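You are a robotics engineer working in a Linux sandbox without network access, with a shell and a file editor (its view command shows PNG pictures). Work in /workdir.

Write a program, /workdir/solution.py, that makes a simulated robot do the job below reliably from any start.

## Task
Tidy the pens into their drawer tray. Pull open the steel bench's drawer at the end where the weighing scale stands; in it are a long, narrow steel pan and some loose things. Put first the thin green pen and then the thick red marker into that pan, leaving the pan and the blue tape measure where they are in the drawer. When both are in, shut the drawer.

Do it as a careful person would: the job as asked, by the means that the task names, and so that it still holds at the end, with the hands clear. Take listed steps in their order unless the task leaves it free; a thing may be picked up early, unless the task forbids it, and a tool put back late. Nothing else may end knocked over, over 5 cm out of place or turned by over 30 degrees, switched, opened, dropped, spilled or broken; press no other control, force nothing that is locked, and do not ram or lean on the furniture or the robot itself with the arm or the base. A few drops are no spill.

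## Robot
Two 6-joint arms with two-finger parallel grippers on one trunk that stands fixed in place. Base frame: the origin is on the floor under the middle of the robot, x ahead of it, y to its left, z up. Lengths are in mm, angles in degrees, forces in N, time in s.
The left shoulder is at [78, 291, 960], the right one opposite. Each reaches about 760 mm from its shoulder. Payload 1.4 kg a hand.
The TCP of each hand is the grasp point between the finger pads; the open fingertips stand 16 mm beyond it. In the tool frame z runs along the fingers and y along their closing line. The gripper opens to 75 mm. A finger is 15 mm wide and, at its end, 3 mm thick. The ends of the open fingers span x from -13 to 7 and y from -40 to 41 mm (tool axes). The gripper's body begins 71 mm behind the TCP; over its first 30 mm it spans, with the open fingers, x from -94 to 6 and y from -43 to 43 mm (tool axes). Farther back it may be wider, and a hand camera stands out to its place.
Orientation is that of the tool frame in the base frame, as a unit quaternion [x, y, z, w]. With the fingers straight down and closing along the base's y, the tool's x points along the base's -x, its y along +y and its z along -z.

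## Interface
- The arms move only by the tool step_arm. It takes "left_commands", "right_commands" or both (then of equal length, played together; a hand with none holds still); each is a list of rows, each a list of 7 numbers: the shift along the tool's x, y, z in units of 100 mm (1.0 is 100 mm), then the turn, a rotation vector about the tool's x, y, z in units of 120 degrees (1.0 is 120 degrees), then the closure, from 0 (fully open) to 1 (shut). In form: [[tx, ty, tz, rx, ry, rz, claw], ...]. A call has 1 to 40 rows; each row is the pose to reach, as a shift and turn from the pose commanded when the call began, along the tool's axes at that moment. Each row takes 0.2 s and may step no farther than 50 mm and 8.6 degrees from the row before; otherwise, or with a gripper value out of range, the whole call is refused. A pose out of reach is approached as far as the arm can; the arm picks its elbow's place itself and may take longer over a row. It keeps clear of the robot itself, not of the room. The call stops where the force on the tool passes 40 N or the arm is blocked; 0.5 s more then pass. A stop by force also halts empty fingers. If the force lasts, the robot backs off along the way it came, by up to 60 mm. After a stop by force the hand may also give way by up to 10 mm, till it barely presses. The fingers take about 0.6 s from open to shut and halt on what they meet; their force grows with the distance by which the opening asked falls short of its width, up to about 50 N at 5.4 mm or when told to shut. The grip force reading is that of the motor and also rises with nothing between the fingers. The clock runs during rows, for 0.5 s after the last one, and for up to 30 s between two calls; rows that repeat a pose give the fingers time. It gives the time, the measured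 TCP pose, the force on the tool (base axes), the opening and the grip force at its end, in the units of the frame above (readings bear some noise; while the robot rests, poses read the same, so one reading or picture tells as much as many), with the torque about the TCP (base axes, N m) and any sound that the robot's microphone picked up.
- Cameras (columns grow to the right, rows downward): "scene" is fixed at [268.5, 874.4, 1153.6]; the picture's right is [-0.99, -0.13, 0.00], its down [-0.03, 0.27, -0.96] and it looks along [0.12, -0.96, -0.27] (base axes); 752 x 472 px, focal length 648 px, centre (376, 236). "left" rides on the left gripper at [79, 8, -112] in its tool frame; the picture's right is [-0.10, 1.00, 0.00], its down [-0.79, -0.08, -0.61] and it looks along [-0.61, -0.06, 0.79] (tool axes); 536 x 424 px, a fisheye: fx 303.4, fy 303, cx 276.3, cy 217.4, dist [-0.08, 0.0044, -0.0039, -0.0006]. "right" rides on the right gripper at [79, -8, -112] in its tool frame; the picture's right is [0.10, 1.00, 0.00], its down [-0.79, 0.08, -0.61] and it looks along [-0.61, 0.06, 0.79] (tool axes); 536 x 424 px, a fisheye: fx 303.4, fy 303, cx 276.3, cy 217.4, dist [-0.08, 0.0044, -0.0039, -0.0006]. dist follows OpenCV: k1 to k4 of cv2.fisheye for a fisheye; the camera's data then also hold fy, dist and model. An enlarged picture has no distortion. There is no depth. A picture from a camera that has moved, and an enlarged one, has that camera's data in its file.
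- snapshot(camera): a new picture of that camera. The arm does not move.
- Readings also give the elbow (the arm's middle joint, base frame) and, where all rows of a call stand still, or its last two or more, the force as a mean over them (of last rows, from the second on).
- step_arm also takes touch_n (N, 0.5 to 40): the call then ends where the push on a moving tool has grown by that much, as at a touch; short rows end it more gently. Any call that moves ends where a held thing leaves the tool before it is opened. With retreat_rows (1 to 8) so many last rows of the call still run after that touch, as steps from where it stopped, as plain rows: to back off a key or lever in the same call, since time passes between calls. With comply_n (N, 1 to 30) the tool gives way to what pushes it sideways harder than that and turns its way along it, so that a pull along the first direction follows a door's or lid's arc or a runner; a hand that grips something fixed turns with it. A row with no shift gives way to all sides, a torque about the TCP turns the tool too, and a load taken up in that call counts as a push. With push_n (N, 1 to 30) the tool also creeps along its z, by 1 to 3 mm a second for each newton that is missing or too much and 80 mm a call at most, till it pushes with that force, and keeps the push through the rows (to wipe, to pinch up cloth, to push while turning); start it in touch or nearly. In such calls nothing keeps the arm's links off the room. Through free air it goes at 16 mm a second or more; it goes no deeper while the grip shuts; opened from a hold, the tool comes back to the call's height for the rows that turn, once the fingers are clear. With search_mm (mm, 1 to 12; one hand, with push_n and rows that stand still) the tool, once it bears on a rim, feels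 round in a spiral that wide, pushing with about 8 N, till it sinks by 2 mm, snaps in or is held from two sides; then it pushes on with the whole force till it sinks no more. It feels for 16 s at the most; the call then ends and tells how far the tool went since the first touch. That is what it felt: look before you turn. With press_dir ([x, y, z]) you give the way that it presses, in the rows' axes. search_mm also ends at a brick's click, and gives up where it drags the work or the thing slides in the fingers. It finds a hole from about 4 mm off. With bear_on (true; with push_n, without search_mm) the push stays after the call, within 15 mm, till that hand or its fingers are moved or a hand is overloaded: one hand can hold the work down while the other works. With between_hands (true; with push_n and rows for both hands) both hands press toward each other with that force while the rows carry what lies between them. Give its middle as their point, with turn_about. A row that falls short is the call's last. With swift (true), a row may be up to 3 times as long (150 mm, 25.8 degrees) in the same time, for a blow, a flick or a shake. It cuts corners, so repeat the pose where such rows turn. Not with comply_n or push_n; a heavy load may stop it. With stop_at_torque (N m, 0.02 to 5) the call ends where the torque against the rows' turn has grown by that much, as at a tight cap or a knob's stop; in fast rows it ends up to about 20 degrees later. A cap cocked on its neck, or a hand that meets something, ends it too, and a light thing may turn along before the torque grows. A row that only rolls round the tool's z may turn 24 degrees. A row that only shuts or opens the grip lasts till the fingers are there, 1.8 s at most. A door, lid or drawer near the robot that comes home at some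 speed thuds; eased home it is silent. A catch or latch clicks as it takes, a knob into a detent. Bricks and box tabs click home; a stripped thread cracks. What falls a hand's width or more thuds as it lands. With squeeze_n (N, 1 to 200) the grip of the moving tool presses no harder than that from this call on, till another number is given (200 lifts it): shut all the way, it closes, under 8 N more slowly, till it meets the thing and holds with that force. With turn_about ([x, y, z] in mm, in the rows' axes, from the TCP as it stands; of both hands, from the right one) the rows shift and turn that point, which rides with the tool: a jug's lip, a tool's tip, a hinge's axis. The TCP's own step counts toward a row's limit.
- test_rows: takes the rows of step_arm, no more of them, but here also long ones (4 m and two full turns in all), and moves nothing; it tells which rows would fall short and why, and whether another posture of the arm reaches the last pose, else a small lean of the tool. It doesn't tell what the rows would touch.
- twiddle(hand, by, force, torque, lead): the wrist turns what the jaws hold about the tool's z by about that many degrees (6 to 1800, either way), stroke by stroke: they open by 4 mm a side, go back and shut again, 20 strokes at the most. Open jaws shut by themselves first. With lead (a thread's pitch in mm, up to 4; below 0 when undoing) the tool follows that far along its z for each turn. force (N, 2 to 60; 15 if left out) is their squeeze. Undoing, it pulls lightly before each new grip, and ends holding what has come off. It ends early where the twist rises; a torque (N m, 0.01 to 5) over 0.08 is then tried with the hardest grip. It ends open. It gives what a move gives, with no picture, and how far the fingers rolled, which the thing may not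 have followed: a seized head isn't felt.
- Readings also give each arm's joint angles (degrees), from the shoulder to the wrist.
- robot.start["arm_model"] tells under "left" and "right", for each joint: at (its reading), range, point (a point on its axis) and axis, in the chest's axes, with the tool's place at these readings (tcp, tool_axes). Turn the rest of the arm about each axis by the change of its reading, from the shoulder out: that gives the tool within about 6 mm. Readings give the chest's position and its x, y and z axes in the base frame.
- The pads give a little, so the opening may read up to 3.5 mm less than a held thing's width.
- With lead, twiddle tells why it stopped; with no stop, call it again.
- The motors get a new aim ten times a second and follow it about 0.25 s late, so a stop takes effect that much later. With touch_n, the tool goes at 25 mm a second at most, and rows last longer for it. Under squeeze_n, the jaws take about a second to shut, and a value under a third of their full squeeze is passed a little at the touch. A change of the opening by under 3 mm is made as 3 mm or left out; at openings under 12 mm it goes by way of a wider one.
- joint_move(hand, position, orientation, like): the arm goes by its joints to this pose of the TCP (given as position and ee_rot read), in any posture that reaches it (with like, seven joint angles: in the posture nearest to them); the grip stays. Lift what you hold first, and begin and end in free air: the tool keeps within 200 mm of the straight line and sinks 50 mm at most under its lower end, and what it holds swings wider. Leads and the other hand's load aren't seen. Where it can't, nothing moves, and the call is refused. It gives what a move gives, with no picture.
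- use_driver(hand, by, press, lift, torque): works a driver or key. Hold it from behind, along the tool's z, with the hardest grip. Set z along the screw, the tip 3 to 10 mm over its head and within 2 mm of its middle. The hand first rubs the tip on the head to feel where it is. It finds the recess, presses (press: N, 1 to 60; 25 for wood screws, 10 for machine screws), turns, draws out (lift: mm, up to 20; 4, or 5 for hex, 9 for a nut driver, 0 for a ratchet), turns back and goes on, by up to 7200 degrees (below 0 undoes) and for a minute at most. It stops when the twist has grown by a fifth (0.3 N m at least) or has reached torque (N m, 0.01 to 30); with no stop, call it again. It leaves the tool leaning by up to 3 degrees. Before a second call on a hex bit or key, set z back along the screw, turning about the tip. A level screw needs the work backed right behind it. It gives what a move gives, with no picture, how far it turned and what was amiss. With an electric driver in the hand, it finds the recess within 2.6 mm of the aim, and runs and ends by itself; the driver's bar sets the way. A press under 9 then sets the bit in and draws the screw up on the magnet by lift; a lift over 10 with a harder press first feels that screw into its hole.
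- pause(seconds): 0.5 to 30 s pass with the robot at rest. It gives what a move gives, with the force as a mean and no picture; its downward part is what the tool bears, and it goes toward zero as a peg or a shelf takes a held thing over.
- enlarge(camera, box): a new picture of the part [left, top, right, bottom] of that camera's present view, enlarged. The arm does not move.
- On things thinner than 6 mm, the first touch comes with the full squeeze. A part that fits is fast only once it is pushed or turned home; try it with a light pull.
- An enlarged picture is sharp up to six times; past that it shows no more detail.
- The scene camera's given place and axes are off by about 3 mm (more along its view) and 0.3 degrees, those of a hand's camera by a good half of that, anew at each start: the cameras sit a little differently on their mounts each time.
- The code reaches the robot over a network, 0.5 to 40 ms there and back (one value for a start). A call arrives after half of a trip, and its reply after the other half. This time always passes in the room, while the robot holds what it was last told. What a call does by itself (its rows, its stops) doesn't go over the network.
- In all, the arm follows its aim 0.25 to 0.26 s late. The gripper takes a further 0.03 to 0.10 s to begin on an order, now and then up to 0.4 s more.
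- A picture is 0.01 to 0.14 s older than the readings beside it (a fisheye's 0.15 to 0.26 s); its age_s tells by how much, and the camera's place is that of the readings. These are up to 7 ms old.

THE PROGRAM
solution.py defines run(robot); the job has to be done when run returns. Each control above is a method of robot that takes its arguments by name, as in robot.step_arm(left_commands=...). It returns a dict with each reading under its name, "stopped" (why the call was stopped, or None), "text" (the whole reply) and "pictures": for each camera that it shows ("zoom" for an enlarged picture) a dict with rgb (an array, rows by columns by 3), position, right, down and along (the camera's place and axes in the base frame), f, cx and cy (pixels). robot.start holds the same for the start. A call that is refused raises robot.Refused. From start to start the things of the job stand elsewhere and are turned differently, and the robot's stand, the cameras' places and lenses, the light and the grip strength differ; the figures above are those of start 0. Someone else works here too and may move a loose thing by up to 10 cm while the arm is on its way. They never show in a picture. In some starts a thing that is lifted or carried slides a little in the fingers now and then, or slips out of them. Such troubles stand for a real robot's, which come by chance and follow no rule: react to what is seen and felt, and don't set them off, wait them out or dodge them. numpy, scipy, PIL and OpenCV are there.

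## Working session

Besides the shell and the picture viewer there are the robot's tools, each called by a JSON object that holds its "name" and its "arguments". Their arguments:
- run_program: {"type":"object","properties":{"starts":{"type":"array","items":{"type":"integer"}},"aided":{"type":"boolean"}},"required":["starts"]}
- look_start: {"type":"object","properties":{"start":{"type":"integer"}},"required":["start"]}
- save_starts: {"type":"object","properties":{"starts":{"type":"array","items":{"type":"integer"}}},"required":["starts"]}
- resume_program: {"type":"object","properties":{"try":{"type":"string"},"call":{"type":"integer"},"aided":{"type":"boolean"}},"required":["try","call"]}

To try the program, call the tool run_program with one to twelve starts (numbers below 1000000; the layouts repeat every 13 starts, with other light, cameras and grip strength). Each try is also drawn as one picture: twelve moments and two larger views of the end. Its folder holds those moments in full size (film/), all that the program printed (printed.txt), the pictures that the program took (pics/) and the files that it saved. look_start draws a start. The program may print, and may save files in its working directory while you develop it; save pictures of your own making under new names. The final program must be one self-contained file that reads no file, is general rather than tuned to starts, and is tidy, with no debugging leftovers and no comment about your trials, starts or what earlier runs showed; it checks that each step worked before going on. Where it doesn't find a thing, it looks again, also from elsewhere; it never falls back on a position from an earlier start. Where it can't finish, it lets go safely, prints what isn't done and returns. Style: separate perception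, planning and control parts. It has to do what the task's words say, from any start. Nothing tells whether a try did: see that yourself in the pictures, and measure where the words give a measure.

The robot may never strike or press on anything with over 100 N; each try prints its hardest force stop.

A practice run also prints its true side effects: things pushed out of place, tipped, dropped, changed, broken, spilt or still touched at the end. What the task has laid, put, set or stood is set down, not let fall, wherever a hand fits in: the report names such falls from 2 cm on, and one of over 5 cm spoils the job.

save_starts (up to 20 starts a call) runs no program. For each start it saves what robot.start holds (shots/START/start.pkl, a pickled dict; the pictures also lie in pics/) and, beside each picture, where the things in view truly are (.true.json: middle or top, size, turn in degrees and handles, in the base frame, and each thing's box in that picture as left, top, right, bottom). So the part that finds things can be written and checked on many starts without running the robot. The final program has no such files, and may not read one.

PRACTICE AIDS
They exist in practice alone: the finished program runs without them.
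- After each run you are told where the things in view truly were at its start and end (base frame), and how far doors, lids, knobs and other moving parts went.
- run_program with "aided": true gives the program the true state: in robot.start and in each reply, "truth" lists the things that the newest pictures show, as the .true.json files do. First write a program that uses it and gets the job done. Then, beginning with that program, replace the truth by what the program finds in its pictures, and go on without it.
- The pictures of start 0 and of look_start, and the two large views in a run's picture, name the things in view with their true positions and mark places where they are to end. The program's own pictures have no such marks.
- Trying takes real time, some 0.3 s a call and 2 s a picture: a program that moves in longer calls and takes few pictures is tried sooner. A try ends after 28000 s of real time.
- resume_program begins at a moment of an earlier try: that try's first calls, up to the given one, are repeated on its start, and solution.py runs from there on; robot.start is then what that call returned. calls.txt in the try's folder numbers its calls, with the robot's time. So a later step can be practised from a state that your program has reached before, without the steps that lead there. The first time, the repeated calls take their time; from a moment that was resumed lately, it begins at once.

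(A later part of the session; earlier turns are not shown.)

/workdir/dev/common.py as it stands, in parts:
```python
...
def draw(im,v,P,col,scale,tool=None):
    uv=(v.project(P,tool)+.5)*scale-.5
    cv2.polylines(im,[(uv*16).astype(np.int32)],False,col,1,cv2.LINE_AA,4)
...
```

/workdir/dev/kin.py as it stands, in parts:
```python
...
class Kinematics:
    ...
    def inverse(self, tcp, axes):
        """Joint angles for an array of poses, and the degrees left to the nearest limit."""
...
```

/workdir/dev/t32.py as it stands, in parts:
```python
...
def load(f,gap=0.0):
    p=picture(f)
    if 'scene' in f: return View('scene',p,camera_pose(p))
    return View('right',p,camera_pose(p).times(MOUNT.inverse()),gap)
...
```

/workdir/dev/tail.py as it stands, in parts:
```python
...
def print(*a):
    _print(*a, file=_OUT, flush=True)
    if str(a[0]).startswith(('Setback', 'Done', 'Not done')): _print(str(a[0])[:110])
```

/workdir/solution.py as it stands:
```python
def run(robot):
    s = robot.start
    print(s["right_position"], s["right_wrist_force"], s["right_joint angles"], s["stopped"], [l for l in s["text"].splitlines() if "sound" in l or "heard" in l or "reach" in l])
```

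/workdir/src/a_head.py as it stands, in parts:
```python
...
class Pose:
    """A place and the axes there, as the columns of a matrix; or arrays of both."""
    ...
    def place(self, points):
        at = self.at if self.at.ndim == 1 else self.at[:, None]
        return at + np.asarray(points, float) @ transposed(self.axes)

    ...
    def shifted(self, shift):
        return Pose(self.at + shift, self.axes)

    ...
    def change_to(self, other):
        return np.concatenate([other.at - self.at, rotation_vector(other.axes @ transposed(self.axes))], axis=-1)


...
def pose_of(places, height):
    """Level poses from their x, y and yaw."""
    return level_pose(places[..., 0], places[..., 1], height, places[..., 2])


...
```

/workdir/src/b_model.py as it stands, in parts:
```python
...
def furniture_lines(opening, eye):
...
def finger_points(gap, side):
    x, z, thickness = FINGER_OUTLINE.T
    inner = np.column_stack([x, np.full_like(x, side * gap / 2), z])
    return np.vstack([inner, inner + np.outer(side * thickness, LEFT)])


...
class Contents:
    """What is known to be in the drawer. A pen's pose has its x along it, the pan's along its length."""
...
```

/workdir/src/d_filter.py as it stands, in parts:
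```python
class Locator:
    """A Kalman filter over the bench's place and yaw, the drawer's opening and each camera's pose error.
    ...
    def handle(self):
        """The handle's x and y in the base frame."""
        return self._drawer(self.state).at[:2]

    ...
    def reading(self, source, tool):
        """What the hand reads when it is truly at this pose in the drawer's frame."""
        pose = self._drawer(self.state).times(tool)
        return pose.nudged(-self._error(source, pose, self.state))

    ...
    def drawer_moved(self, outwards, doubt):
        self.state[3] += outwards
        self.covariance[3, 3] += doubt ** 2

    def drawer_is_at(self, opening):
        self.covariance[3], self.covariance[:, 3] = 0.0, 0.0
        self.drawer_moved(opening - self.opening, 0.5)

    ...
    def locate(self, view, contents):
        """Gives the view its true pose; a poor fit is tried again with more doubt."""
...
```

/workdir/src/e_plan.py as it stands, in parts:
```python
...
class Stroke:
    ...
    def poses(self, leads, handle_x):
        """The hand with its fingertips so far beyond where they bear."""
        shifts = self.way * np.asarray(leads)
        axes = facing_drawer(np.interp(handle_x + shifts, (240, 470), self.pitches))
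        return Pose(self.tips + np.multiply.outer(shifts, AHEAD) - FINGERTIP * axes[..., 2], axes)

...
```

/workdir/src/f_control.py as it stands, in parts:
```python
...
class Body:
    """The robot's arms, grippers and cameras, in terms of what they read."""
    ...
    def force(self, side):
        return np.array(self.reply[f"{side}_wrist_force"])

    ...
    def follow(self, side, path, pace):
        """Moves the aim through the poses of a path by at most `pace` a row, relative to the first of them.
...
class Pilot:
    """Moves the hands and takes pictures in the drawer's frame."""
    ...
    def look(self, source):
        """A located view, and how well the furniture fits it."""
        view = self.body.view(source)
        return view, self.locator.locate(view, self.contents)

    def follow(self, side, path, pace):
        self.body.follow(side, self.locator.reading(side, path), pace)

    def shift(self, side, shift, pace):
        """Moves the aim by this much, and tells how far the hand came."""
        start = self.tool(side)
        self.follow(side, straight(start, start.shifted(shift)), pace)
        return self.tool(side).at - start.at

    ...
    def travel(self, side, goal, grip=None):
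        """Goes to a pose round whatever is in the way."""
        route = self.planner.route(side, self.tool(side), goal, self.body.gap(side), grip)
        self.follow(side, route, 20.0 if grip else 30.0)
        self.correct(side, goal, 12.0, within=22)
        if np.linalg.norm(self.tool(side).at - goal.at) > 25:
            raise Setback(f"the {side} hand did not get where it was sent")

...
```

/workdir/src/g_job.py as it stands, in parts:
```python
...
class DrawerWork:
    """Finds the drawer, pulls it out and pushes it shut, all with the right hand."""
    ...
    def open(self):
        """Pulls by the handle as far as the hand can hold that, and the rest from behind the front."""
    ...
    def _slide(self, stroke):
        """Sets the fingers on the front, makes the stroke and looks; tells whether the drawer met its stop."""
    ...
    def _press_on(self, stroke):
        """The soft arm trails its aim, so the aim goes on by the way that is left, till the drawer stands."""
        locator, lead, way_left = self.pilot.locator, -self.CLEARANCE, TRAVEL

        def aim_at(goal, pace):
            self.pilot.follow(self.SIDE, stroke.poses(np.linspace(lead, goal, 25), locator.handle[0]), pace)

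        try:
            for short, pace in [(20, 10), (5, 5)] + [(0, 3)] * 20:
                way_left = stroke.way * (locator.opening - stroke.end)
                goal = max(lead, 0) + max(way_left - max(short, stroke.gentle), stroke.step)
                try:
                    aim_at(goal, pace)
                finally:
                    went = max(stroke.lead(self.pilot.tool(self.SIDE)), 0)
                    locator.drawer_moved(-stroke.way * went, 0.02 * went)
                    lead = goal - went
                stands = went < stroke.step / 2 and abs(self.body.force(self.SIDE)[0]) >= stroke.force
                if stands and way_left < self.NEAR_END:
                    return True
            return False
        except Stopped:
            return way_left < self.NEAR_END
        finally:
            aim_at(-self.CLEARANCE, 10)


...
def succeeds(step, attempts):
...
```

```bash
cd /workdir && cat > dev/t36.py <<'E'
exec(open('/workdir/dev/t32.py').read().split("if __name__")[0])
a=ARMS['right']; print(a.limits, a.lengths)
for H in ((676,-100),(676,-50),(626,-100),(626,0)):
    leads=np.arange(-20,400,20.); p=PUSH_HOME.poses(leads,H[0]-380.); p=Pose(p.at+[H[0]-380,H[1],0],p.axes)
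    q,sp=a.inverse(p); print(H); print(np.column_stack([leads,q,sp])[:14 if H==(676,-100) else 9])
E
python dev/t36.py; cat > dev/probe_tail.py <<'E'


def run(robot):
    np.set_printoptions(precision=1, suppress=True, linewidth=200)
    body = Body(robot); body.closure["right"] = 1.0
    def pose(lead):
        p = PUSH_HOME.poses(lead, 296.0); return Pose(p.at + [296, -100, 0], p.axes)
    lead = -20.0
    for goal, pace in PLAN:
        try:
            body.follow("right", pose(np.linspace(lead, goal, 25)), pace)
        except Stopped as e:
            print(e); break
        lead = float(goal)
        r = robot.snapshot(camera="scene")
        now = [t["now"] for t in r["truth"] if t["name"] == "tool drawer"]
        pan = [t["centre"][0] + now[0] for t in r["truth"] if t["name"] == "small steel pan"]
        print(lead, now, pan, "F", body.force("right"), "miss", pose(lead).change_to(body.reading("right")), body.reply["right_joint angles"])
E
(cat src/*.py dev/probe_tail.py; echo "PLAN=[(150,4)]") > solution.py
```

```text
[[-148.  173.]
 [ -88.  118.]
 [   2.  175.]
 [ -88.   88.]
 [   2.  178.]
 [-118.  118.]] [263.9 252.3  74. ]
(676, -100)
[[-20.   42.2   4.5 137.7  21.8 104.  -49.7  37.3]
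 [  0.   41.5   5.6 138.9  15.3 107.  -51.6  36.1]
 [ 20.   40.6   7.2 140.1   8.1 109.7 -53.7  34.9]
 [ 40.   39.7   9.4 141.2   0.  112.2 -56.2  33.8]
 [ 60.   38.7  12.3 142.1  -8.7 114.4 -58.9  32.9]
 [ 80.   37.7  15.8 142.8 -18.2 116.2 -61.9  32.2]
 [100.   36.5  20.1 142.9 -28.2 117.7 -65.2  32.1]
 [120.   35.3  25.1 142.5 -38.4 118.8 -68.6  32.5]
 [140.   34.1  30.7 141.3 -48.6 119.5 -72.1  33.7]
 [160.   32.8  36.7 139.2 -58.4 119.8 -75.6  29.6]
 [180.   31.3  41.4 135.8 -64.1 119.2 -78.2  23.9]
 [200.   29.6  42.8 131.5 -61.6 117.7 -79.   26.4]
 [220.   28.1  44.4 127.  -58.9 116.3 -79.6  29.1]
 [240.   26.7  46.1 122.2 -56.2 115.  -80.2  31.8]]
(676, -50)
[[-20.   49.5  12.  128.7  25.3 105.9 -42.5  46.3]
 [  0.   48.7  12.9 129.8  19.4 109.3 -44.4  45.2]
 [ 20.   47.8  14.2 130.9  12.9 112.6 -46.6  44.1]
 [ 40.   46.9  15.9 132.    5.5 115.6 -49.2  43. ]
 [ 60.   45.9  18.2 133.   -2.5 118.3 -52.2  42. ]
 [ 80.   44.8  21.  133.7 -11.4 120.6 -55.5  41.3]
 [100.   43.6  24.6 134.1 -20.8 122.6 -59.2  40.9]
 [120.   42.4  28.7 134.  -30.7 124.2 -63.2  41. ]
 [140.   41.1  33.6 133.1 -40.8 125.2 -67.4  41.9]]
(626, -100)
[[-20.   45.8   1.5 138.   32.   98.6 -44.8  37. ]
 [  0.   43.3   3.6 136.2  30.3  99.2 -47.5  38.8]
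 [ 20.   42.6   4.1 137.2  24.8 102.4 -48.9  37.8]
 [ 40.   41.9   5.  138.3  18.7 105.5 -50.6  36.7]
 [ 60.   41.1   6.4 139.5  11.8 108.4 -52.6  35.5]
 [ 80.   40.2   8.3 140.6   4.1 111.  -54.9  34.4]
 [100.   39.2  10.8 141.7  -4.3 113.3 -57.5  33.3]
 [120.   38.2  13.9 142.5 -13.4 115.3 -60.4  32.5]
 [140.   37.1  17.9 142.9 -23.1 117.  -63.5  32.1]]
(626, 0)
[[-20.   58.3  17.7 118.3  37.6 100.2 -32.3  50.4]
 [  0.   56.   19.1 116.7  36.5 101.2 -34.7  51.5]
 [ 20.   55.4  19.5 117.6  32.2 105.2 -36.   55.8]
 [ 40.   54.7  20.1 118.6  27.2 109.1 -37.7  56.4]
 [ 60.   53.9  20.9 119.7  21.6 112.8 -39.7  55.3]
 [ 80.   53.1  22.1 120.8  15.3 116.3 -42.1  54.2]
 [100.   52.1  23.7 121.9   8.2 119.6 -44.9  53.1]
 [120.   51.1  25.8 122.8   0.4 122.6 -48.2  52.2]
 [140.   50.   28.3 123.5  -8.2 125.2 -51.9  51.5]]
```

{"name": "resume_program", "arguments": {"try": "030_start4001", "call": 95, "aided": true}}

```text
start 4001: the program ran to its end; ended at 212 s after 3 calls; force stops 0; side effects: tool drawer is still touched; picture: runs/038_start4001/film.png
truly, at the start (base frame, mm): tool drawer middle [866.0, -100.0, 771.0], slid to 0.0 (shut 0.0, open 380.0)
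truly, at the end (base frame, mm): tool drawer middle [599.0, -100.0, 771.0], slid to 267.6 (shut 0.0, open 380.0); pen middle [596.0, -205.0, 743.0], turned 97.0 degrees; small steel pan middle [572.0, -202.0, 767.0], turned -90.0 degrees; marker pen middle [555.0, -204.0, 748.0], turned 98.0 degrees; tape measure middle [792.0, -202.0, 768.0], turned -90.0 degrees
truly, parts that move: tool drawer slides from 0 (shut) to 380 (open) mm: 0 at the start, 0 to 380 on the way, 267.6 at the end
150.0 [267.6] [839.6] F [-18.7   0.2   8. ] miss [-38.3  -8.2 -27.4  -2.    7.7  -1. ] [35.9, 32.1, 0.0, 144.3, -46.2, 120.9, -69.0]
```

```bash
cd /workdir && (cat src/*.py dev/probe_tail.py; echo "PLAN=[(50,10),(80,10),(150,10)]") > solution.py
```

```text
(no output)
```

{"name": "resume_program", "arguments": {"try": "030_start4001", "call": 95, "aided": true}}

```text
start 4001: the program ran to its end; ended at 208 s after 6 calls; force stops 0; side effects: tool drawer is still touched; picture: runs/039_start4001/film.png
truly, at the start (base frame, mm): tool drawer middle [866.0, -100.0, 771.0], slid to 0.0 (shut 0.0, open 380.0)
truly, at the end (base frame, mm): tool drawer middle [597.0, -100.0, 771.0], slid to 269.6 (shut 0.0, open 380.0); pen middle [594.0, -205.0, 743.0], turned 97.0 degrees; small steel pan middle [571.0, -202.0, 767.0], turned -90.0 degrees; marker pen middle [553.0, -204.0, 748.0], turned 98.0 degrees; tape measure middle [790.0, -202.0, 768.0], turned -90.0 degrees
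truly, parts that move: tool drawer slides from 0 (shut) to 380 (open) mm: 0 at the start, 0 to 380 on the way, 269.6 at the end
50.0 [376.9] [839.9] F [-14.4   3.7   8.7] miss [-46.5  -3.4 -19.2   0.5  10.3   1.1] [41.4, 8.1, 0.0, 143.9, 5.3, 107.5, -53.0]
80.0 [349.0] [840.0] F [-15.7   3.1   8.7] miss [-48.6  -6.3 -27.9  -0.1  11.2   0.7] [39.7, 13.6, 0.0, 145.5, -7.8, 111.3, -56.5]
150.0 [269.6] [840.6] F [-18.3   0.9   7. ] miss [-40.3  -8.2 -28.9  -1.9   8.3  -0.6] [35.9, 31.8, 0.0, 144.6, -45.7, 120.3, -68.8]
```

{"name": "resume_program", "arguments": {"try": "030_start4011", "call": 93, "aided": true}}

```text
start 4011: the program ran to its end; ended at 206 s after 6 calls; force stops 0; side effects: tool drawer is still touched; picture: runs/040_start4011/film.png
truly, at the start (base frame, mm): tool drawer middle [866.0, -100.0, 771.0], slid to 0.0 (shut 0.0, open 380.0)
truly, at the end (base frame, mm): tool drawer middle [602.0, -100.0, 771.0], slid to 264.5 (shut 0.0, open 380.0); pen middle [634.0, -278.0, 745.0], turned -14.0 degrees; small steel pan middle [615.0, -255.0, 767.0], turned 179.0 degrees; tape measure middle [795.0, -206.0, 768.0], turned -90.0 degrees
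truly, parts that move: tool drawer slides from 0 (shut) to 380 (open) mm: 0 at the start, 0 to 380 on the way, 264.5 at the end; bucket handle turns from 93 (shut) to -93 (open) degrees: 93 at the start, 93 to 93 on the way, 93 at the end
50.0 [373.7] [878.7] F [-13.8   3.2   9.4] miss [-37.4 -13.9 -22.8  -4.1  10.1   0.6] [40.2, 11.3, 0.0, 142.1, 5.9, 110.4, -55.6]
80.0 [341.4] [879.4] F [-14.    2.6   7.6] miss [-35.2 -15.  -28.4  -4.2  10.5   0.8] [38.2, 16.1, 0.0, 143.6, -7.9, 113.5, -60.2]
150.0 [264.5] [879.5] F [-15.8   2.7   5.6] miss [-29.  -13.8 -32.8  -5.3   8.2   0.4] [34.2, 34.3, 0.0, 143.0, -47.0, 119.9, -73.5]
```

```bash
cd /workdir && (cat src/*.py dev/probe_tail.py; echo "PLAN=[(360,10)]") > solution.py
```

```text
(no output)
```

{"name": "resume_program", "arguments": {"try": "030_start4001", "call": 95, "aided": true}}

```text
start 4001: the program ran to its end; ended at 211 s after 3 calls; force stops 0; side effects: tool drawer is still touched; picture: runs/041_start4001/film.png
truly, at the start (base frame, mm): tool drawer middle [866.0, -100.0, 771.0], slid to 0.0 (shut 0.0, open 380.0)
truly, at the end (base frame, mm): tool drawer middle [815.0, -100.0, 771.0], slid to 50.9 (shut 0.0, open 380.0); small steel pan middle [789.0, -202.0, 767.0], turned -90.0 degrees; tape measure middle [1009.0, -202.0, 768.0], turned -90.0 degrees
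truly, parts that move: tool drawer slides from 0 (shut) to 380 (open) mm: 0 at the start, 0 to 380 on the way, 50.9 at the end
360.0 [50.9] [839.9] F [-20.7  -1.4   7. ] miss [-30.8  -6.5 -23.4  -0.9   5.8  -4.7] [22.1, 58.2, 0.0, 92.7, -32.4, 114.4, -78.7]
```

{"name": "resume_program", "arguments": {"try": "030_start4011", "call": 93, "aided": true}}

```text
start 4011: the program ran to its end; ended at 208 s after 3 calls; force stops 0; side effects: tool drawer is still touched; picture: runs/042_start4011/film.png
truly, at the start (base frame, mm): tool drawer middle [866.0, -100.0, 771.0], slid to 0.0 (shut 0.0, open 380.0)
truly, at the end (base frame, mm): tool drawer middle [817.0, -100.0, 771.0], slid to 48.7 (shut 0.0, open 380.0); small steel pan middle [830.0, -255.0, 767.0], turned 179.0 degrees; tape measure middle [1011.0, -206.0, 768.0], turned -90.0 degrees
truly, parts that move: tool drawer slides from 0 (shut) to 380 (open) mm: 0 at the start, 0 to 380 on the way, 48.7 at the end
360.0 [48.7] [878.7] F [-20.5  -0.1   5. ] miss [-22.1  -8.1 -32.7  -4.4   6.1  -2. ] [21.3, 60.8, 0.0, 90.8, -33.4, 112.6, -83.4]
```

```bash
cd /workdir && cat > dev/t37.py <<'E'
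exec(open('/workdir/dev/t32.py').read().split("if __name__")[0])
ims=[]
def seg(P,a,b):
    a,b=np.array(a,float),np.array(b,float); t=np.clip((P-a)@(b-a)/((b-a)@(b-a)),0,1); return np.linalg.norm(P-a-t[:,None]*(b-a),axis=1)
for r,op,pan in (('032_start4001',370.7,(164,-102,-90)),('033_start4011',377.2,(203,-155,179))):
    v=load(sorted(glob.glob(f'/workdir/runs/{r}/pics/*_right.png'))[-1])
    loc=Locator(ARMS,[676,-100]); loc.covariance[0,0]=loc.covariance[1,1]=1; loc.drawer_is_at(op)
    C=Contents(pose_of(np.array(pan,float),0)); f=loc.locate(v,C); t=v.tool
    print(r,round(f.score),round(f.share,2),'tip',t.place(FINGERTIP*UP),'z axis',100*t.axes[:,2])
    for side in (1,-1):
        F=finger_points(0,side); P=np.vstack([np.linspace(a,b,20) for a in F for b in F]); P=t.place(P)
        print('  finger',side,'leg %.1f bar %.1f top edge %.1f max x %.1f'%(seg(P,(0,-90,790),(43,-90,790)).min()-6,seg(P,(0,-90,790),(0,90,790)).min()-6,seg(P,(43,-270,858.5),(43,270,858.5)).min(),P[P[:,2]<858.5,0].max()),P[P[:,2]<858.5][P[P[:,2]<858.5,0].argmax()])
    im=cv2.resize((255*(v.rgb[:,:,::-1]/255.)**.65).astype(np.uint8),None,fx=3,fy=3,interpolation=cv2.INTER_CUBIC)
    for l in furniture_lines(op,v.eye): draw(im,v,np.linspace(l.start,l.end,40),(0,255,0),3)
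    for side in (1,-1):
        F=finger_points(0,side)[13:]; draw(im,v,t.place(F),(0,255,255),3)
    ims.append(im[300:1200,400:1300])
cv2.imwrite('/workdir/dev/stop2.png',np.hstack(ims))
E
python dev/t37.py
```

```text
032_start4001 59 0.84 tip [ 32.  -75.  799.2] z axis [ 44.8  -0.8 -89.4]
  finger 1 leg 5.3 bar 17.9 top edge 35.9 max x 32.4 [ 32.4 -82.  799.5]
  finger -1 leg 6.4 bar 25.4 top edge 16.9 max x 35.1 [ 35.1 -81.8 800.8]
033_start4011 57 0.85 tip [ 31.3 -77.3 803.4] z axis [ 43.6  -1.1 -90. ]
  finger 1 leg 7.6 bar 21.3 top edge 34.2 max x 31.6 [ 31.6 -84.2 803.7]
  finger -1 leg 8.8 bar 27.4 top edge 16.4 max x 34.3 [ 34.3 -84.1 805. ]
```

View /workdir/dev/stop2.png

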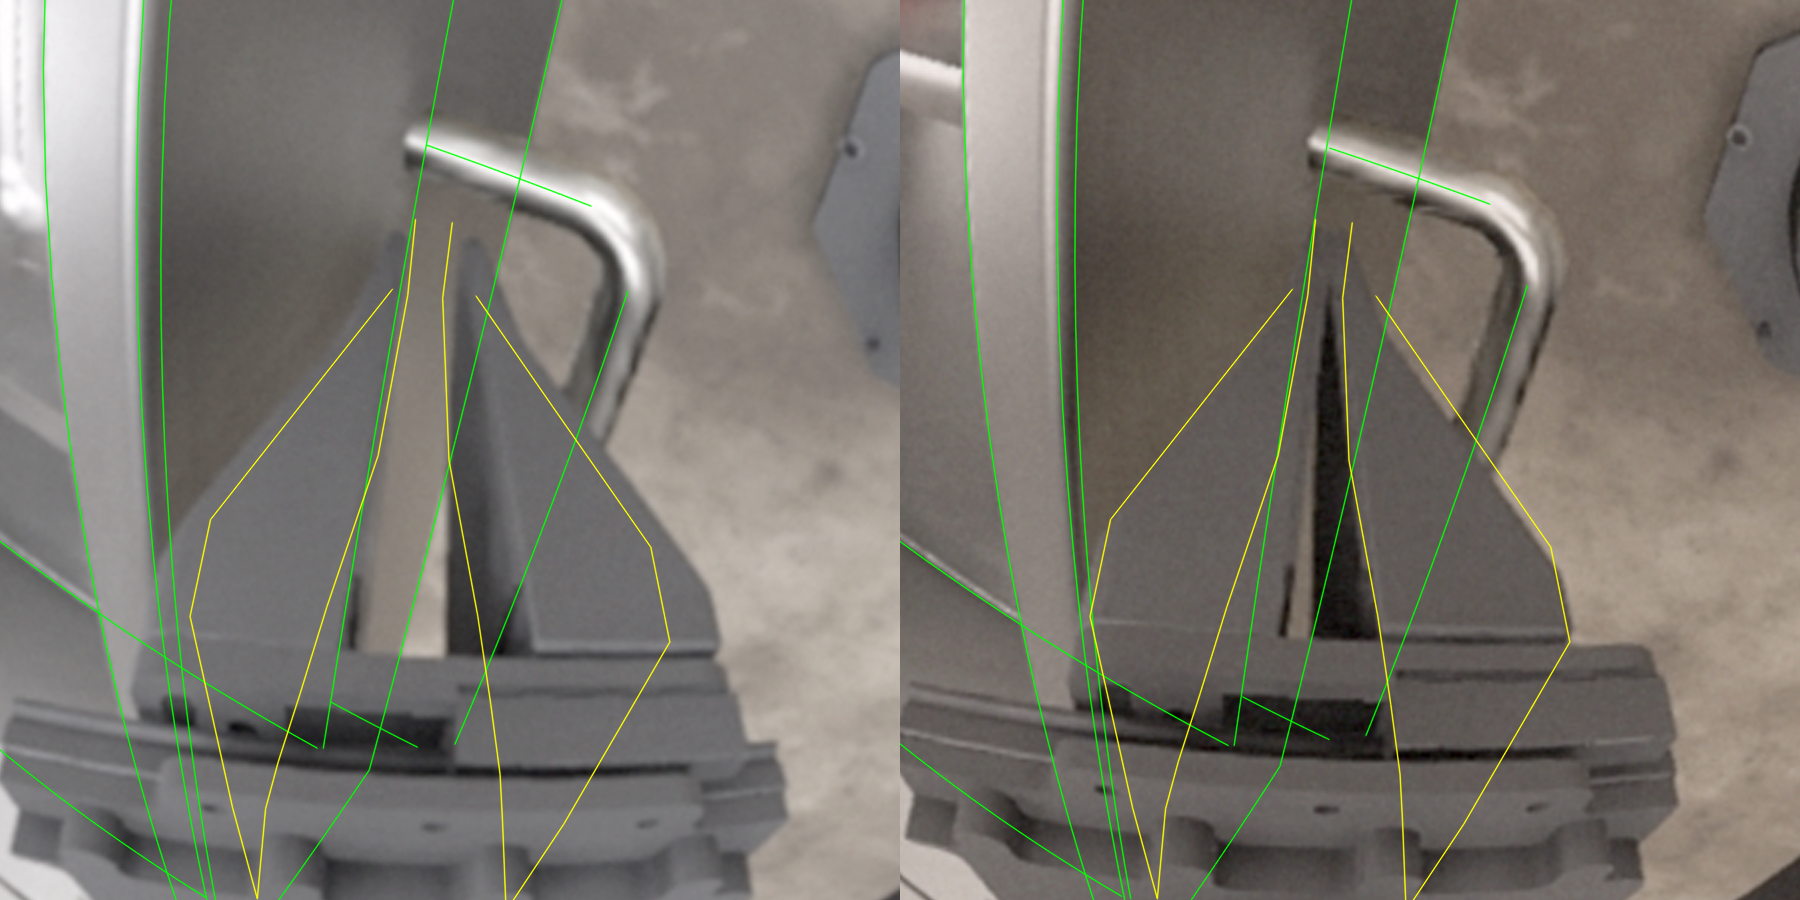

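```bash
cd /workdir && python - <<'E'
p='src/g_job.py'; s=open(p).read()
old='''        except Stopped:
            return way_left < self.NEAR_END
'''
new='''        except Stopped:
            lead = stroke.lead(self.pilot.tool(self.SIDE))      # a stop sets the aim to where the hand is
            return way_left < self.NEAR_END
'''
assert s.count(old)==1; open(p,'w').write(s.replace(old,new))
E
cat > dev/loop_tail.py <<'E'


import dataclasses
def run(robot):
    np.set_printoptions(precision=0, suppress=True, linewidth=200)
    pilot = Pilot(robot); drawer = DrawerWork(pilot); body = pilot.body
    if not succeeds(drawer.open, 3): return
    out = open("loop.txt", "w")
    def truth():
        r = robot.snapshot(camera="scene")
        now = [t["now"] for t in r["truth"] if t["name"] == "tool drawer"]
        pan = [t["centre"][0] + now[0] for t in r["truth"] if t["name"] == "small steel pan" and now]
        return (now or [np.nan])[0], (pan or [np.nan])[0]
    _, pan0 = truth()
    for name, tips, pitches, pace in VARIANTS * ROUNDS:
        stroke = dataclasses.replace(PUSH_HOME, tips=tips, pitches=pitches)
        locator = pilot.locator
        try:
            ready = stroke.poses(-20.0, locator.handle[0])
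            pilot.travel("right", ready.shifted(-70 * ready.axes[:, 2]))
            pilot.look("right")
            pilot.go("right", ready, 15, within=4)
            goal, stopped = 100.0, False
            try:
                pilot.follow("right", stroke.poses(np.linspace(-20, goal, 25), locator.handle[0]), pace)
            except Stopped:
                stopped = True
            tool = pilot.tool("right"); went = max(stroke.lead(tool), 0); locator.drawer_moved(-went, 3.0)
            now, pan = truth()
            line = "%s stop %d pan %.0f open %.0f tip %s F %s gap %.1f" % (name, stopped, pan - pan0, now, pilot.tool("right").place(FINGERTIP * UP), body.force("right"), body.gap("right"))
            print(line, file=out, flush=True)
            if stopped or abs(pan - pan0) > 2.5: print(line)
            pan0 = pan
            pilot.follow("right", stroke.poses(np.linspace(0 if stopped else goal - went, -20, 25), locator.handle[0]), 10)
            pilot.shift("right", -70 * pilot.tool("right").axes[:, 2], 20)
            if drawer._slide(DRAW_OUT): locator.drawer_is_at(TRAVEL)
        except Setback as e:
            print("setback", e)
E
(cat src/*.py dev/loop_tail.py; echo 'VARIANTS=[("A",(41,-70,825),(78,20),10),("B",(41,-40,825),(78,20),10)]; ROUNDS=4') > solution.py; python -c "print([(s,s%13) for s in (4001,4011,4014,4024,4027,4037,4040,4050)])"
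```

```text
[(4001, 10), (4011, 7), (4014, 10), (4024, 7), (4027, 10), (4037, 7), (4040, 10), (4050, 7)]
```

{"name": "run_program", "arguments": {"starts": [4001,4011,4014,4024,4027,4037,4040,4050], "aided": true}}

```text
start 4001: the program ran to its end; ended at 384 s after 202 calls; force stops 0; side effects: none; picture: runs/043_start4001/film.png
truly, at the start (base frame, mm): tool drawer middle [866.0, -100.0, 771.0], slid to 0.0 (shut 0.0, open 380.0)
truly, at the end (base frame, mm): tool drawer middle [486.0, -100.0, 771.0], slid to 380.0 (shut 0.0, open 380.0); pen middle [559.0, 4.0, 740.0], turned 164.0 degrees; small steel pan middle [462.0, -202.0, 767.0], turned -90.0 degrees; marker pen middle [423.0, 75.0, 744.0], turned -120.0 degrees; tape measure middle [679.0, -202.0, 768.0], turned -90.0 degrees
truly, parts that move: tool drawer slides from 0 (shut) to 380 (open) mm: 0 at the start, 0 to 380 on the way, 380 at the end; bucket handle turns from 93 (shut) to -93 (open) degrees: 93 at the start, 93 to 93 on the way, 93 at the end

start 4011: the program ran to its end; ended at 386 s after 207 calls; force stops 0; side effects: none; picture: runs/043_start4011/film.png
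truly, at the start (base frame, mm): tool drawer middle [866.0, -100.0, 771.0], slid to 0.0 (shut 0.0, open 380.0)
truly, at the end (base frame, mm): tool drawer middle [486.0, -100.0, 771.0], slid to 380.0 (shut 0.0, open 380.0); pen middle [554.0, 61.0, 740.0], turned -10.0 degrees; small steel pan middle [501.0, -255.0, 767.0], turned 179.0 degrees; marker pen middle [400.0, 48.0, 744.0], turned -75.0 degrees; tape measure middle [679.0, -206.0, 768.0], turned -90.0 degrees
truly, parts that move: tool drawer slides from 0 (shut) to 380 (open) mm: 0 at the start, 0 to 380 on the way, 380 at the end; bucket handle turns from 93 (shut) to -93 (open) degrees: 93 at the start, 93 to 93 on the way, 93 at the end

start 4014: the program ran to its end; ended at 369 s after 199 calls; force stops 0; side effects: none; picture: runs/043_start4014/film.png
truly, at the start (base frame, mm): tool drawer middle [866.0, -100.0, 771.0], slid to 0.0 (shut 0.0, open 380.0)
truly, at the end (base frame, mm): tool drawer middle [486.0, -100.0, 771.0], slid to 380.0 (shut 0.0, open 380.0); pen middle [557.0, 4.0, 740.0], turned 164.0 degrees; small steel pan middle [460.0, -202.0, 767.0], turned -90.0 degrees; tape measure middle [679.0, -202.0, 768.0], turned -90.0 degrees
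truly, parts that move: tool drawer slides from 0 (shut) to 380 (open) mm: 0 at the start, 0 to 380 on the way, 380 at the end; bucket handle turns from 93 (shut) to -93 (open) degrees: 93 at the start, 93 to 93 on the way, 93 at the end

start 4024: the program ran to its end; ended at 352 s after 195 calls; force stops 0; side effects: none; picture: runs/043_start4024/film.png
truly, at the start (base frame, mm): tool drawer middle [866.0, -100.0, 771.0], slid to 0.0 (shut 0.0, open 380.0)
truly, at the end (base frame, mm): tool drawer middle [486.0, -100.0, 771.0], slid to 380.0 (shut 0.0, open 380.0); pen middle [552.0, 61.0, 740.0], turned -10.0 degrees; small steel pan middle [498.0, -255.0, 767.0], turned 179.0 degrees; tape measure middle [679.0, -206.0, 768.0], turned -90.0 degrees
truly, parts that move: tool drawer slides from 0 (shut) to 380 (open) mm: 0 at the start, 0 to 380 on the way, 380 at the end; bucket handle turns from 93 (shut) to -93 (open) degrees: 93 at the start, 93 to 93 on the way, 93 at the end

start 4027: the program ran to its end; ended at 357 s after 190 calls; force stops 0; side effects: none; picture: runs/043_start4027/film.png
truly, at the start (base frame, mm): tool drawer middle [866.0, -100.0, 771.0], slid to 0.0 (shut 0.0, open 380.0)
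truly, at the end (base frame, mm): tool drawer middle [486.0, -100.0, 771.0], slid to 380.0 (shut 0.0, open 380.0); pen middle [557.0, 4.0, 740.0], turned 164.0 degrees; small steel pan middle [460.0, -202.0, 767.0], turned -90.0 degrees; tape measure middle [679.0, -202.0, 768.0], turned -90.0 degrees
truly, parts that move: tool drawer slides from 0 (shut) to 380 (open) mm: 0 at the start, 0 to 380 on the way, 380 at the end; bucket handle turns from 93 (shut) to -93 (open) degrees: 93 at the start, 93 to 93 on the way, 93 at the end

start 4037: the program ran to its end; ended at 352 s after 191 calls; force stops 0; side effects: none; picture: runs/043_start4037/film.png
truly, at the start (base frame, mm): tool drawer middle [866.0, -100.0, 771.0], slid to 0.0 (shut 0.0, open 380.0)
truly, at the end (base frame, mm): tool drawer middle [486.0, -100.0, 771.0], slid to 380.0 (shut 0.0, open 380.0); pen middle [552.0, 61.0, 740.0], turned -10.0 degrees; small steel pan middle [498.0, -255.0, 767.0], turned 179.0 degrees; tape measure middle [679.0, -206.0, 768.0], turned -90.0 degrees
truly, parts that move: tool drawer slides from 0 (shut) to 380 (open) mm: 0 at the start, 0 to 380 on the way, 380 at the end; bucket handle turns from 93 (shut) to -93 (open) degrees: 93 at the start, 93 to 93 on the way, 93 at the end

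start 4040: the program ran to its end; ended at 386 s after 201 calls; force stops 0; side effects: none; picture: runs/043_start4040/film.png
truly, at the start (base frame, mm): tool drawer middle [866.0, -100.0, 771.0], slid to 0.0 (shut 0.0, open 380.0)
truly, at the end (base frame, mm): tool drawer middle [486.0, -100.0, 771.0], slid to 380.0 (shut 0.0, open 380.0); pen middle [559.0, 4.0, 740.0], turned 164.0 degrees; small steel pan middle [462.0, -202.0, 767.0], turned -90.0 degrees; tape measure middle [679.0, -202.0, 768.0], turned -90.0 degrees
truly, parts that move: tool drawer slides from 0 (shut) to 380 (open) mm: 0 at the start, 0 to 380 on the way, 380 at the end; bucket handle turns from 93 (shut) to -93 (open) degrees: 93 at the start, 93 to 93 on the way, 93 at the end

start 4050: the program ran to its end; ended at 350 s after 191 calls; force stops 0; side effects: none; picture: runs/043_start4050/film.png
truly, at the start (base frame, mm): tool drawer middle [866.0, -100.0, 771.0], slid to 0.0 (shut 0.0, open 380.0)
truly, at the end (base frame, mm): tool drawer middle [486.0, -100.0, 771.0], slid to 380.0 (shut 0.0, open 380.0); pen middle [551.0, 61.0, 740.0], turned -10.0 degrees; small steel pan middle [497.0, -255.0, 767.0], turned 179.0 degrees; tape measure middle [679.0, -206.0, 768.0], turned -90.0 degrees
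truly, parts that move: tool drawer slides from 0 (shut) to 380 (open) mm: 0 at the start, 0 to 380 on the way, 380 at the end; bucket handle turns from 93 (shut) to -93 (open) degrees: 93 at the start, 93 to 93 on the way, 93 at the end
```

```bash
cd /workdir && cat runs/043_start4001/loop.txt runs/043_start4011/loop.txt && sed -i 's/^            ready = stroke.poses(-20.0, locator.handle\[0\])/            body.set_gap("right", 28.0, squeeze_n=25); body.set_gap("right", 0.0)\n&/' dev/loop_tail.py && sed -i 's/^            if drawer._slide(DRAW_OUT)/            body.set_gap("right", 0.0, squeeze_n=200)\n&/' dev/loop_tail.py && (cat src/*.py dev/loop_tail.py; echo 'VARIANTS=[("A",(41,-70,825),(78,20),10),("B",(41,-40,825),(78,20),10)]; ROUNDS=4') > solution.py && grep -n "squeeze_n" solution.py
```

```text
A stop 0 pan 0 open 324 tip [ 41. -80. 789.] F [-16.   3.   9.] gap 0.0
B stop 0 pan 0 open 324 tip [ 41. -49. 793.] F [-15.   3.   9.] gap 0.0
A stop 0 pan -0 open 323 tip [ 41. -79. 793.] F [-15.   4.   8.] gap 0.0
B stop 0 pan 1 open 322 tip [ 41. -49. 795.] F [-15.   2.   9.] gap 0.0
A stop 0 pan 0 open 325 tip [ 41. -80. 790.] F [-16.   1.   8.] gap 0.0
B stop 0 pan 0 open 322 tip [ 41. -49. 792.] F [-16.   2.   8.] gap 0.0
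A stop 0 pan 1 open 321 tip [ 41. -80. 794.] F [-14.   3.   9.] gap 0.0
B stop 0 pan -0 open 322 tip [ 41. -47. 794.] F [-15.   2.   8.] gap 0.0
A stop 0 pan 0 open 317 tip [ 41. -77. 794.] F [-15.   4.   8.] gap 0.0
B stop 0 pan 0 open 314 tip [ 41. -44. 797.] F [-16.   3.   8.] gap 0.0
A stop 0 pan -0 open 314 tip [ 41. -75. 801.] F [-13.   3.   8.] gap 0.0
B stop 0 pan 1 open 315 tip [ 41. -44. 800.] F [-16.   2.   8.] gap 0.0
A stop 0 pan -0 open 319 tip [ 41. -75. 795.] F [-14.   2.   9.] gap 0.0
B stop 0 pan 0 open 312 tip [ 41. -44. 797.] F [-15.   2.   7.] gap 0.0
A stop 0 pan 1 open 315 tip [ 41. -75. 793.] F [-15.   3.   8.] gap 0.0
B stop 0 pan 0 open 310 tip [ 41. -43. 800.] F [-14.   3.   9.] gap 0.0
1543:        self.body.set_gap(self.SIDE, 0.0, squeeze_n=200)
1760:        self.body.set_gap(side, 0.0, squeeze_n=self.SQUEEZE)
1853:            body.set_gap("right", 28.0, squeeze_n=25); body.set_gap("right", 0.0)
1871:            body.set_gap("right", 0.0, squeeze_n=200)
```

{"name": "run_program", "arguments": {"starts": [4001,4011,4014,4024,4027,4037,4040,4050], "aided": true}}

```text
start 4001: the program ran to its end; ended at 412 s after 224 calls; force stops 0; side effects: none; picture: runs/044_start4001/film.png
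truly, at the start (base frame, mm): tool drawer middle [866.0, -100.0, 771.0], slid to 0.0 (shut 0.0, open 380.0)
truly, at the end (base frame, mm): tool drawer middle [486.0, -100.0, 771.0], slid to 380.0 (shut 0.0, open 380.0); pen middle [558.0, 4.0, 740.0], turned 164.0 degrees; small steel pan middle [461.0, -202.0, 767.0], turned -90.0 degrees; marker pen middle [423.0, 75.0, 744.0], turned -120.0 degrees; tape measure middle [679.0, -202.0, 768.0], turned -90.0 degrees
truly, parts that move: tool drawer slides from 0 (shut) to 380 (open) mm: 0 at the start, 0 to 380 on the way, 380 at the end; bucket handle turns from 93 (shut) to -93 (open) degrees: 93 at the start, 93 to 93 on the way, 93 at the end

start 4011: the program ran to its end; ended at 424 s after 237 calls; force stops 0; side effects: none; picture: runs/044_start4011/film.png
truly, at the start (base frame, mm): tool drawer middle [866.0, -100.0, 771.0], slid to 0.0 (shut 0.0, open 380.0)
truly, at the end (base frame, mm): tool drawer middle [486.0, -100.0, 771.0], slid to 380.0 (shut 0.0, open 380.0); pen middle [553.0, 61.0, 740.0], turned -10.0 degrees; small steel pan middle [500.0, -255.0, 767.0], turned 179.0 degrees; marker pen middle [400.0, 48.0, 744.0], turned -75.0 degrees; tape measure middle [679.0, -206.0, 768.0], turned -90.0 degrees
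truly, parts that move: tool drawer slides from 0 (shut) to 380 (open) mm: 0 at the start, 0 to 380 on the way, 380 at the end; bucket handle turns from 93 (shut) to -93 (open) degrees: 93 at the start, 93 to 93 on the way, 93 at the end

start 4014: the program ran to its end; ended at 391 s after 216 calls; force stops 0; side effects: none; picture: runs/044_start4014/film.png
truly, at the start (base frame, mm): tool drawer middle [866.0, -100.0, 771.0], slid to 0.0 (shut 0.0, open 380.0)
truly, at the end (base frame, mm): tool drawer middle [486.0, -100.0, 771.0], slid to 380.0 (shut 0.0, open 380.0); pen middle [557.0, 4.0, 740.0], turned 164.0 degrees; small steel pan middle [460.0, -202.0, 767.0], turned -90.0 degrees; tape measure middle [679.0, -202.0, 768.0], turned -90.0 degrees
truly, parts that move: tool drawer slides from 0 (shut) to 380 (open) mm: 0 at the start, 0 to 380 on the way, 380 at the end; bucket handle turns from 93 (shut) to -93 (open) degrees: 93 at the start, 93 to 93 on the way, 93 at the end

start 4024: the program ran to its end; ended at 380 s after 216 calls; force stops 0; side effects: none; picture: runs/044_start4024/film.png
truly, at the start (base frame, mm): tool drawer middle [866.0, -100.0, 771.0], slid to 0.0 (shut 0.0, open 380.0)
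truly, at the end (base frame, mm): tool drawer middle [486.0, -100.0, 771.0], slid to 380.0 (shut 0.0, open 380.0); pen middle [552.0, 61.0, 740.0], turned -10.0 degrees; small steel pan middle [498.0, -255.0, 767.0], turned 179.0 degrees; tape measure middle [679.0, -206.0, 768.0], turned -90.0 degrees
truly, parts that move: tool drawer slides from 0 (shut) to 380 (open) mm: 0 at the start, 0 to 380 on the way, 380 at the end; bucket handle turns from 93 (shut) to -93 (open) degrees: 93 at the start, 93 to 93 on the way, 93 at the end

start 4027: the program ran to its end; ended at 389 s after 217 calls; force stops 0; side effects: none; picture: runs/044_start4027/film.png
truly, at the start (base frame, mm): tool drawer middle [866.0, -100.0, 771.0], slid to 0.0 (shut 0.0, open 380.0)
truly, at the end (base frame, mm): tool drawer middle [486.0, -100.0, 771.0], slid to 380.0 (shut 0.0, open 380.0); pen middle [557.0, 4.0, 740.0], turned 164.0 degrees; small steel pan middle [460.0, -202.0, 767.0], turned -90.0 degrees; tape measure middle [679.0, -202.0, 768.0], turned -90.0 degrees
truly, parts that move: tool drawer slides from 0 (shut) to 380 (open) mm: 0 at the start, 0 to 380 on the way, 380 at the end; bucket handle turns from 93 (shut) to -93 (open) degrees: 93 at the start, 93 to 93 on the way, 93 at the end

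start 4037: the program ran to its end; ended at 389 s after 218 calls; force stops 0; side effects: none; picture: runs/044_start4037/film.png
truly, at the start (base frame, mm): tool drawer middle [866.0, -100.0, 771.0], slid to 0.0 (shut 0.0, open 380.0)
truly, at the end (base frame, mm): tool drawer middle [486.0, -100.0, 771.0], slid to 380.0 (shut 0.0, open 380.0); pen middle [552.0, 61.0, 740.0], turned -10.0 degrees; small steel pan middle [498.0, -255.0, 767.0], turned 179.0 degrees; tape measure middle [679.0, -206.0, 768.0], turned -90.0 degrees
truly, parts that move: tool drawer slides from 0 (shut) to 380 (open) mm: 0 at the start, 0 to 380 on the way, 380 at the end; bucket handle turns from 93 (shut) to -93 (open) degrees: 93 at the start, 93 to 93 on the way, 93 at the end

start 4040: the program ran to its end; ended at 417 s after 227 calls; force stops 0; side effects: none; picture: runs/044_start4040/film.png
truly, at the start (base frame, mm): tool drawer middle [866.0, -100.0, 771.0], slid to 0.0 (shut 0.0, open 380.0)
truly, at the end (base frame, mm): tool drawer middle [486.0, -100.0, 771.0], slid to 380.0 (shut 0.0, open 380.0); pen middle [559.0, 4.0, 740.0], turned 164.0 degrees; small steel pan middle [462.0, -202.0, 767.0], turned -90.0 degrees; tape measure middle [679.0, -202.0, 768.0], turned -90.0 degrees
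truly, parts that move: tool drawer slides from 0 (shut) to 380 (open) mm: 0 at the start, 0 to 380 on the way, 380 at the end; bucket handle turns from 93 (shut) to -93 (open) degrees: 93 at the start, 93 to 93 on the way, 93 at the end

start 4050: the program ran to its end; ended at 389 s after 219 calls; force stops 0; side effects: none; picture: runs/044_start4050/film.png
truly, at the start (base frame, mm): tool drawer middle [866.0, -100.0, 771.0], slid to 0.0 (shut 0.0, open 380.0)
truly, at the end (base frame, mm): tool drawer middle [486.0, -100.0, 771.0], slid to 380.0 (shut 0.0, open 380.0); pen middle [551.0, 61.0, 740.0], turned -10.0 degrees; small steel pan middle [497.0, -255.0, 767.0], turned 179.0 degrees; tape measure middle [679.0, -206.0, 768.0], turned -90.0 degrees
truly, parts that move: tool drawer slides from 0 (shut) to 380 (open) mm: 0 at the start, 0 to 380 on the way, 380 at the end; bucket handle turns from 93 (shut) to -93 (open) degrees: 93 at the start, 93 to 93 on the way, 93 at the end
```

```bash
cd /workdir && cat > dev/probe2_tail.py <<'E'


def run(robot):
    np.set_printoptions(precision=1, suppress=True, linewidth=200)
    pilot = Pilot(robot); body = pilot.body; body.closure["right"] = 1.0
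    first = abs(robot.start["left_position"][0] - 249.8) < 1
    loc = pilot.locator = Locator(pilot.arms, [676.0, -100.0]); loc.drawer_is_at(381.0 if first else 379.0)
    loc.state[2] = -0.3 if first else 0.4
    loc.state[16:28] = [3.3,-1.9,-3.7,1.7,-1.2,-1.7,-0.2,0.5,2.1,-0.1,-0.1,-0.4] if first else [-5.9,-1.2,-0.2,-2,1.5,-2,-1.1,-0.5,0.7,0.1,0,-0.4]
    loc.state[:2] += (pilot.tool("right").at - PUSH_HOME.poses(-20.0, loc.handle[0]).at)[:2]
    send = body._send
    def logged(side, steps, **options):
        if EXTRA: options = dict(options, **EXTRA.pop())
        try: send(side, steps, **options)
        finally: print(len(steps), "rows", body.reading("right").at, "F", body.force("right"), body.gap("right"), body.reply["right_grasp_force"], body.reply["stopped"])
    body._send = logged
    print(DrawerWork(pilot)._press_on(PUSH_HOME))
E
(cat src/*.py dev/probe2_tail.py; echo 'EXTRA=[]') > solution.py
```

```text
(no output)
```

{"name": "resume_program", "arguments": {"try": "030_start4001", "call": 95}}

```text
start 4001: the program ran to its end; ended at 221 s after 9 calls; force stops 0; side effects: none; picture: runs/045_start4001/film.png
truly, at the start (base frame, mm): tool drawer middle [866.0, -100.0, 771.0], slid to 0.0 (shut 0.0, open 380.0)
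truly, at the end (base frame, mm): tool drawer middle [866.0, -100.0, 771.0], slid to -0.0 (shut 0.0, open 380.0); small steel pan middle [840.0, -202.0, 767.0], turned -90.0 degrees; tape measure middle [1060.0, -202.0, 768.0], turned -90.0 degrees
truly, parts that move: tool drawer slides from 0 (shut) to 380 (open) mm: 0 at the start, 0 to 380 on the way, -0 at the end; bucket handle turns from 93 (shut) to -93 (open) degrees: 93 at the start, 93 to 93 on the way, 93 at the end
20 rows [ 473.2 -175.3  807.6] F [-19.8   1.1   7. ] 0.0 31.9 None
20 rows [ 654.1 -175.3  808.9] F [-20.1  -1.6   6.5] 0.0 31.9 None
10 rows [ 691.2 -175.6  809.3] F [-23.   -2.7   5.8] 0.0 31.6 None
3 rows [ 693.3 -175.5  809.6] F [-21.5  -2.6   6.6] 0.0 32.2 None
3 rows [ 696.  -175.6  809.6] F [-20.6  -1.9   5.8] 0.0 32.4 None
3 rows [ 699.1 -175.5  809.8] F [-20.7  -2.9   6.2] 0.0 32.3 None
3 rows [ 701.9 -175.6  809.8] F [-21.3  -2.7   6.3] 0.0 31.7 None
3 rows [ 702.7 -175.3  809.5] F [-26.4  -3.3   8.3] 0.0 32.2 None
7 rows [ 678.5 -174.   824.1] F [ 5.2  1.4 -3.8] 0.0 32.0 None
True
```

{"name": "resume_program", "arguments": {"try": "030_start4011", "call": 93}}

```text
start 4011: the program ran to its end; ended at 219 s after 10 calls; force stops 0; side effects: none; picture: runs/046_start4011/film.png
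truly, at the start (base frame, mm): tool drawer middle [866.0, -100.0, 771.0], slid to 0.0 (shut 0.0, open 380.0)
truly, at the end (base frame, mm): tool drawer middle [866.0, -100.0, 771.0], slid to -0.0 (shut 0.0, open 380.0); small steel pan middle [879.0, -255.0, 767.0], turned 179.0 degrees; tape measure middle [1060.0, -206.0, 768.0], turned -90.0 degrees
truly, parts that move: tool drawer slides from 0 (shut) to 380 (open) mm: 0 at the start, 0 to 380 on the way, -0 at the end; bucket handle turns from 93 (shut) to -93 (open) degrees: 93 at the start, 93 to 93 on the way, 93 at the end
20 rows [ 482.1 -177.8  795. ] F [-20.6   0.2   8.5] 0.0 38.5 None
20 rows [ 661.3 -174.6  795.4] F [-19.6  -2.    5.9] 0.0 39.0 None
9 rows [ 695.6 -174.5  795.8] F [-21.   -1.6   5.6] 0.0 38.4 None
3 rows [ 698.2 -174.3  795.9] F [-21.   -2.8   5.3] 0.0 38.5 None
3 rows [ 701.2 -174.2  796. ] F [-21.4  -2.9   6.2] 0.0 38.7 None
3 rows [ 704.2 -174.1  795.7] F [-21.1  -2.7   6.4] 0.0 38.6 None
3 rows [ 706.4 -174.3  796. ] F [-21.1  -2.4   4.7] 0.0 38.4 None
3 rows [ 708.2 -174.2  795.9] F [-25.2  -3.1   5.6] 0.0 38.4 None
3 rows [ 708.4 -174.2  796. ] F [-30.1  -3.    9.8] 0.0 38.7 None
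7 rows [ 685.4 -175.3  806.8] F [ 3.   1.4 -2.6] 0.0 38.8 None
True
```

{"name": "resume_program", "arguments": {"try": "030_start4001", "call": 104}}

```text
start 4001: the program ran to its end; ended at 233 s after 5 calls; force stops 0; side effects: none; picture: runs/047_start4001/film.png
truly, at the start (base frame, mm): tool drawer middle [866.0, -100.0, 771.0], slid to 0.0 (shut 0.0, open 380.0)
truly, at the end (base frame, mm): tool drawer middle [866.0, -100.0, 771.0], slid to -0.0 (shut 0.0, open 380.0); small steel pan middle [840.0, -202.0, 767.0], turned -90.0 degrees; tape measure middle [1059.0, -202.0, 768.0], turned -90.0 degrees
truly, parts that move: tool drawer slides from 0 (shut) to 380 (open) mm: 0 at the start, 0 to 370.7 on the way, -0 at the end; bucket handle turns from 93 (shut) to -93 (open) degrees: 93 at the start, 93 to 93 on the way, 93 at the end
20 rows [ 485.5 -181.4  808.5] F [-18.7   0.7   7. ] 0.0 0.1 None
20 rows [ 665.5 -182.1  810.3] F [-20.7  -0.7   5.8] 0.0 0.1 None
9 rows [ 701.7 -181.9  810.9] F [-20.5  -0.9   6.1] 0.0 0.1 None
3 rows [ 702.4 -182.1  810.5] F [-26.8  -2.6   8.9] 0.0 0.0 None
7 rows [ 679.5 -184.5  818.7] F [ 4.4  1.3 -3.2] 0.0 0.1 None
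True
```

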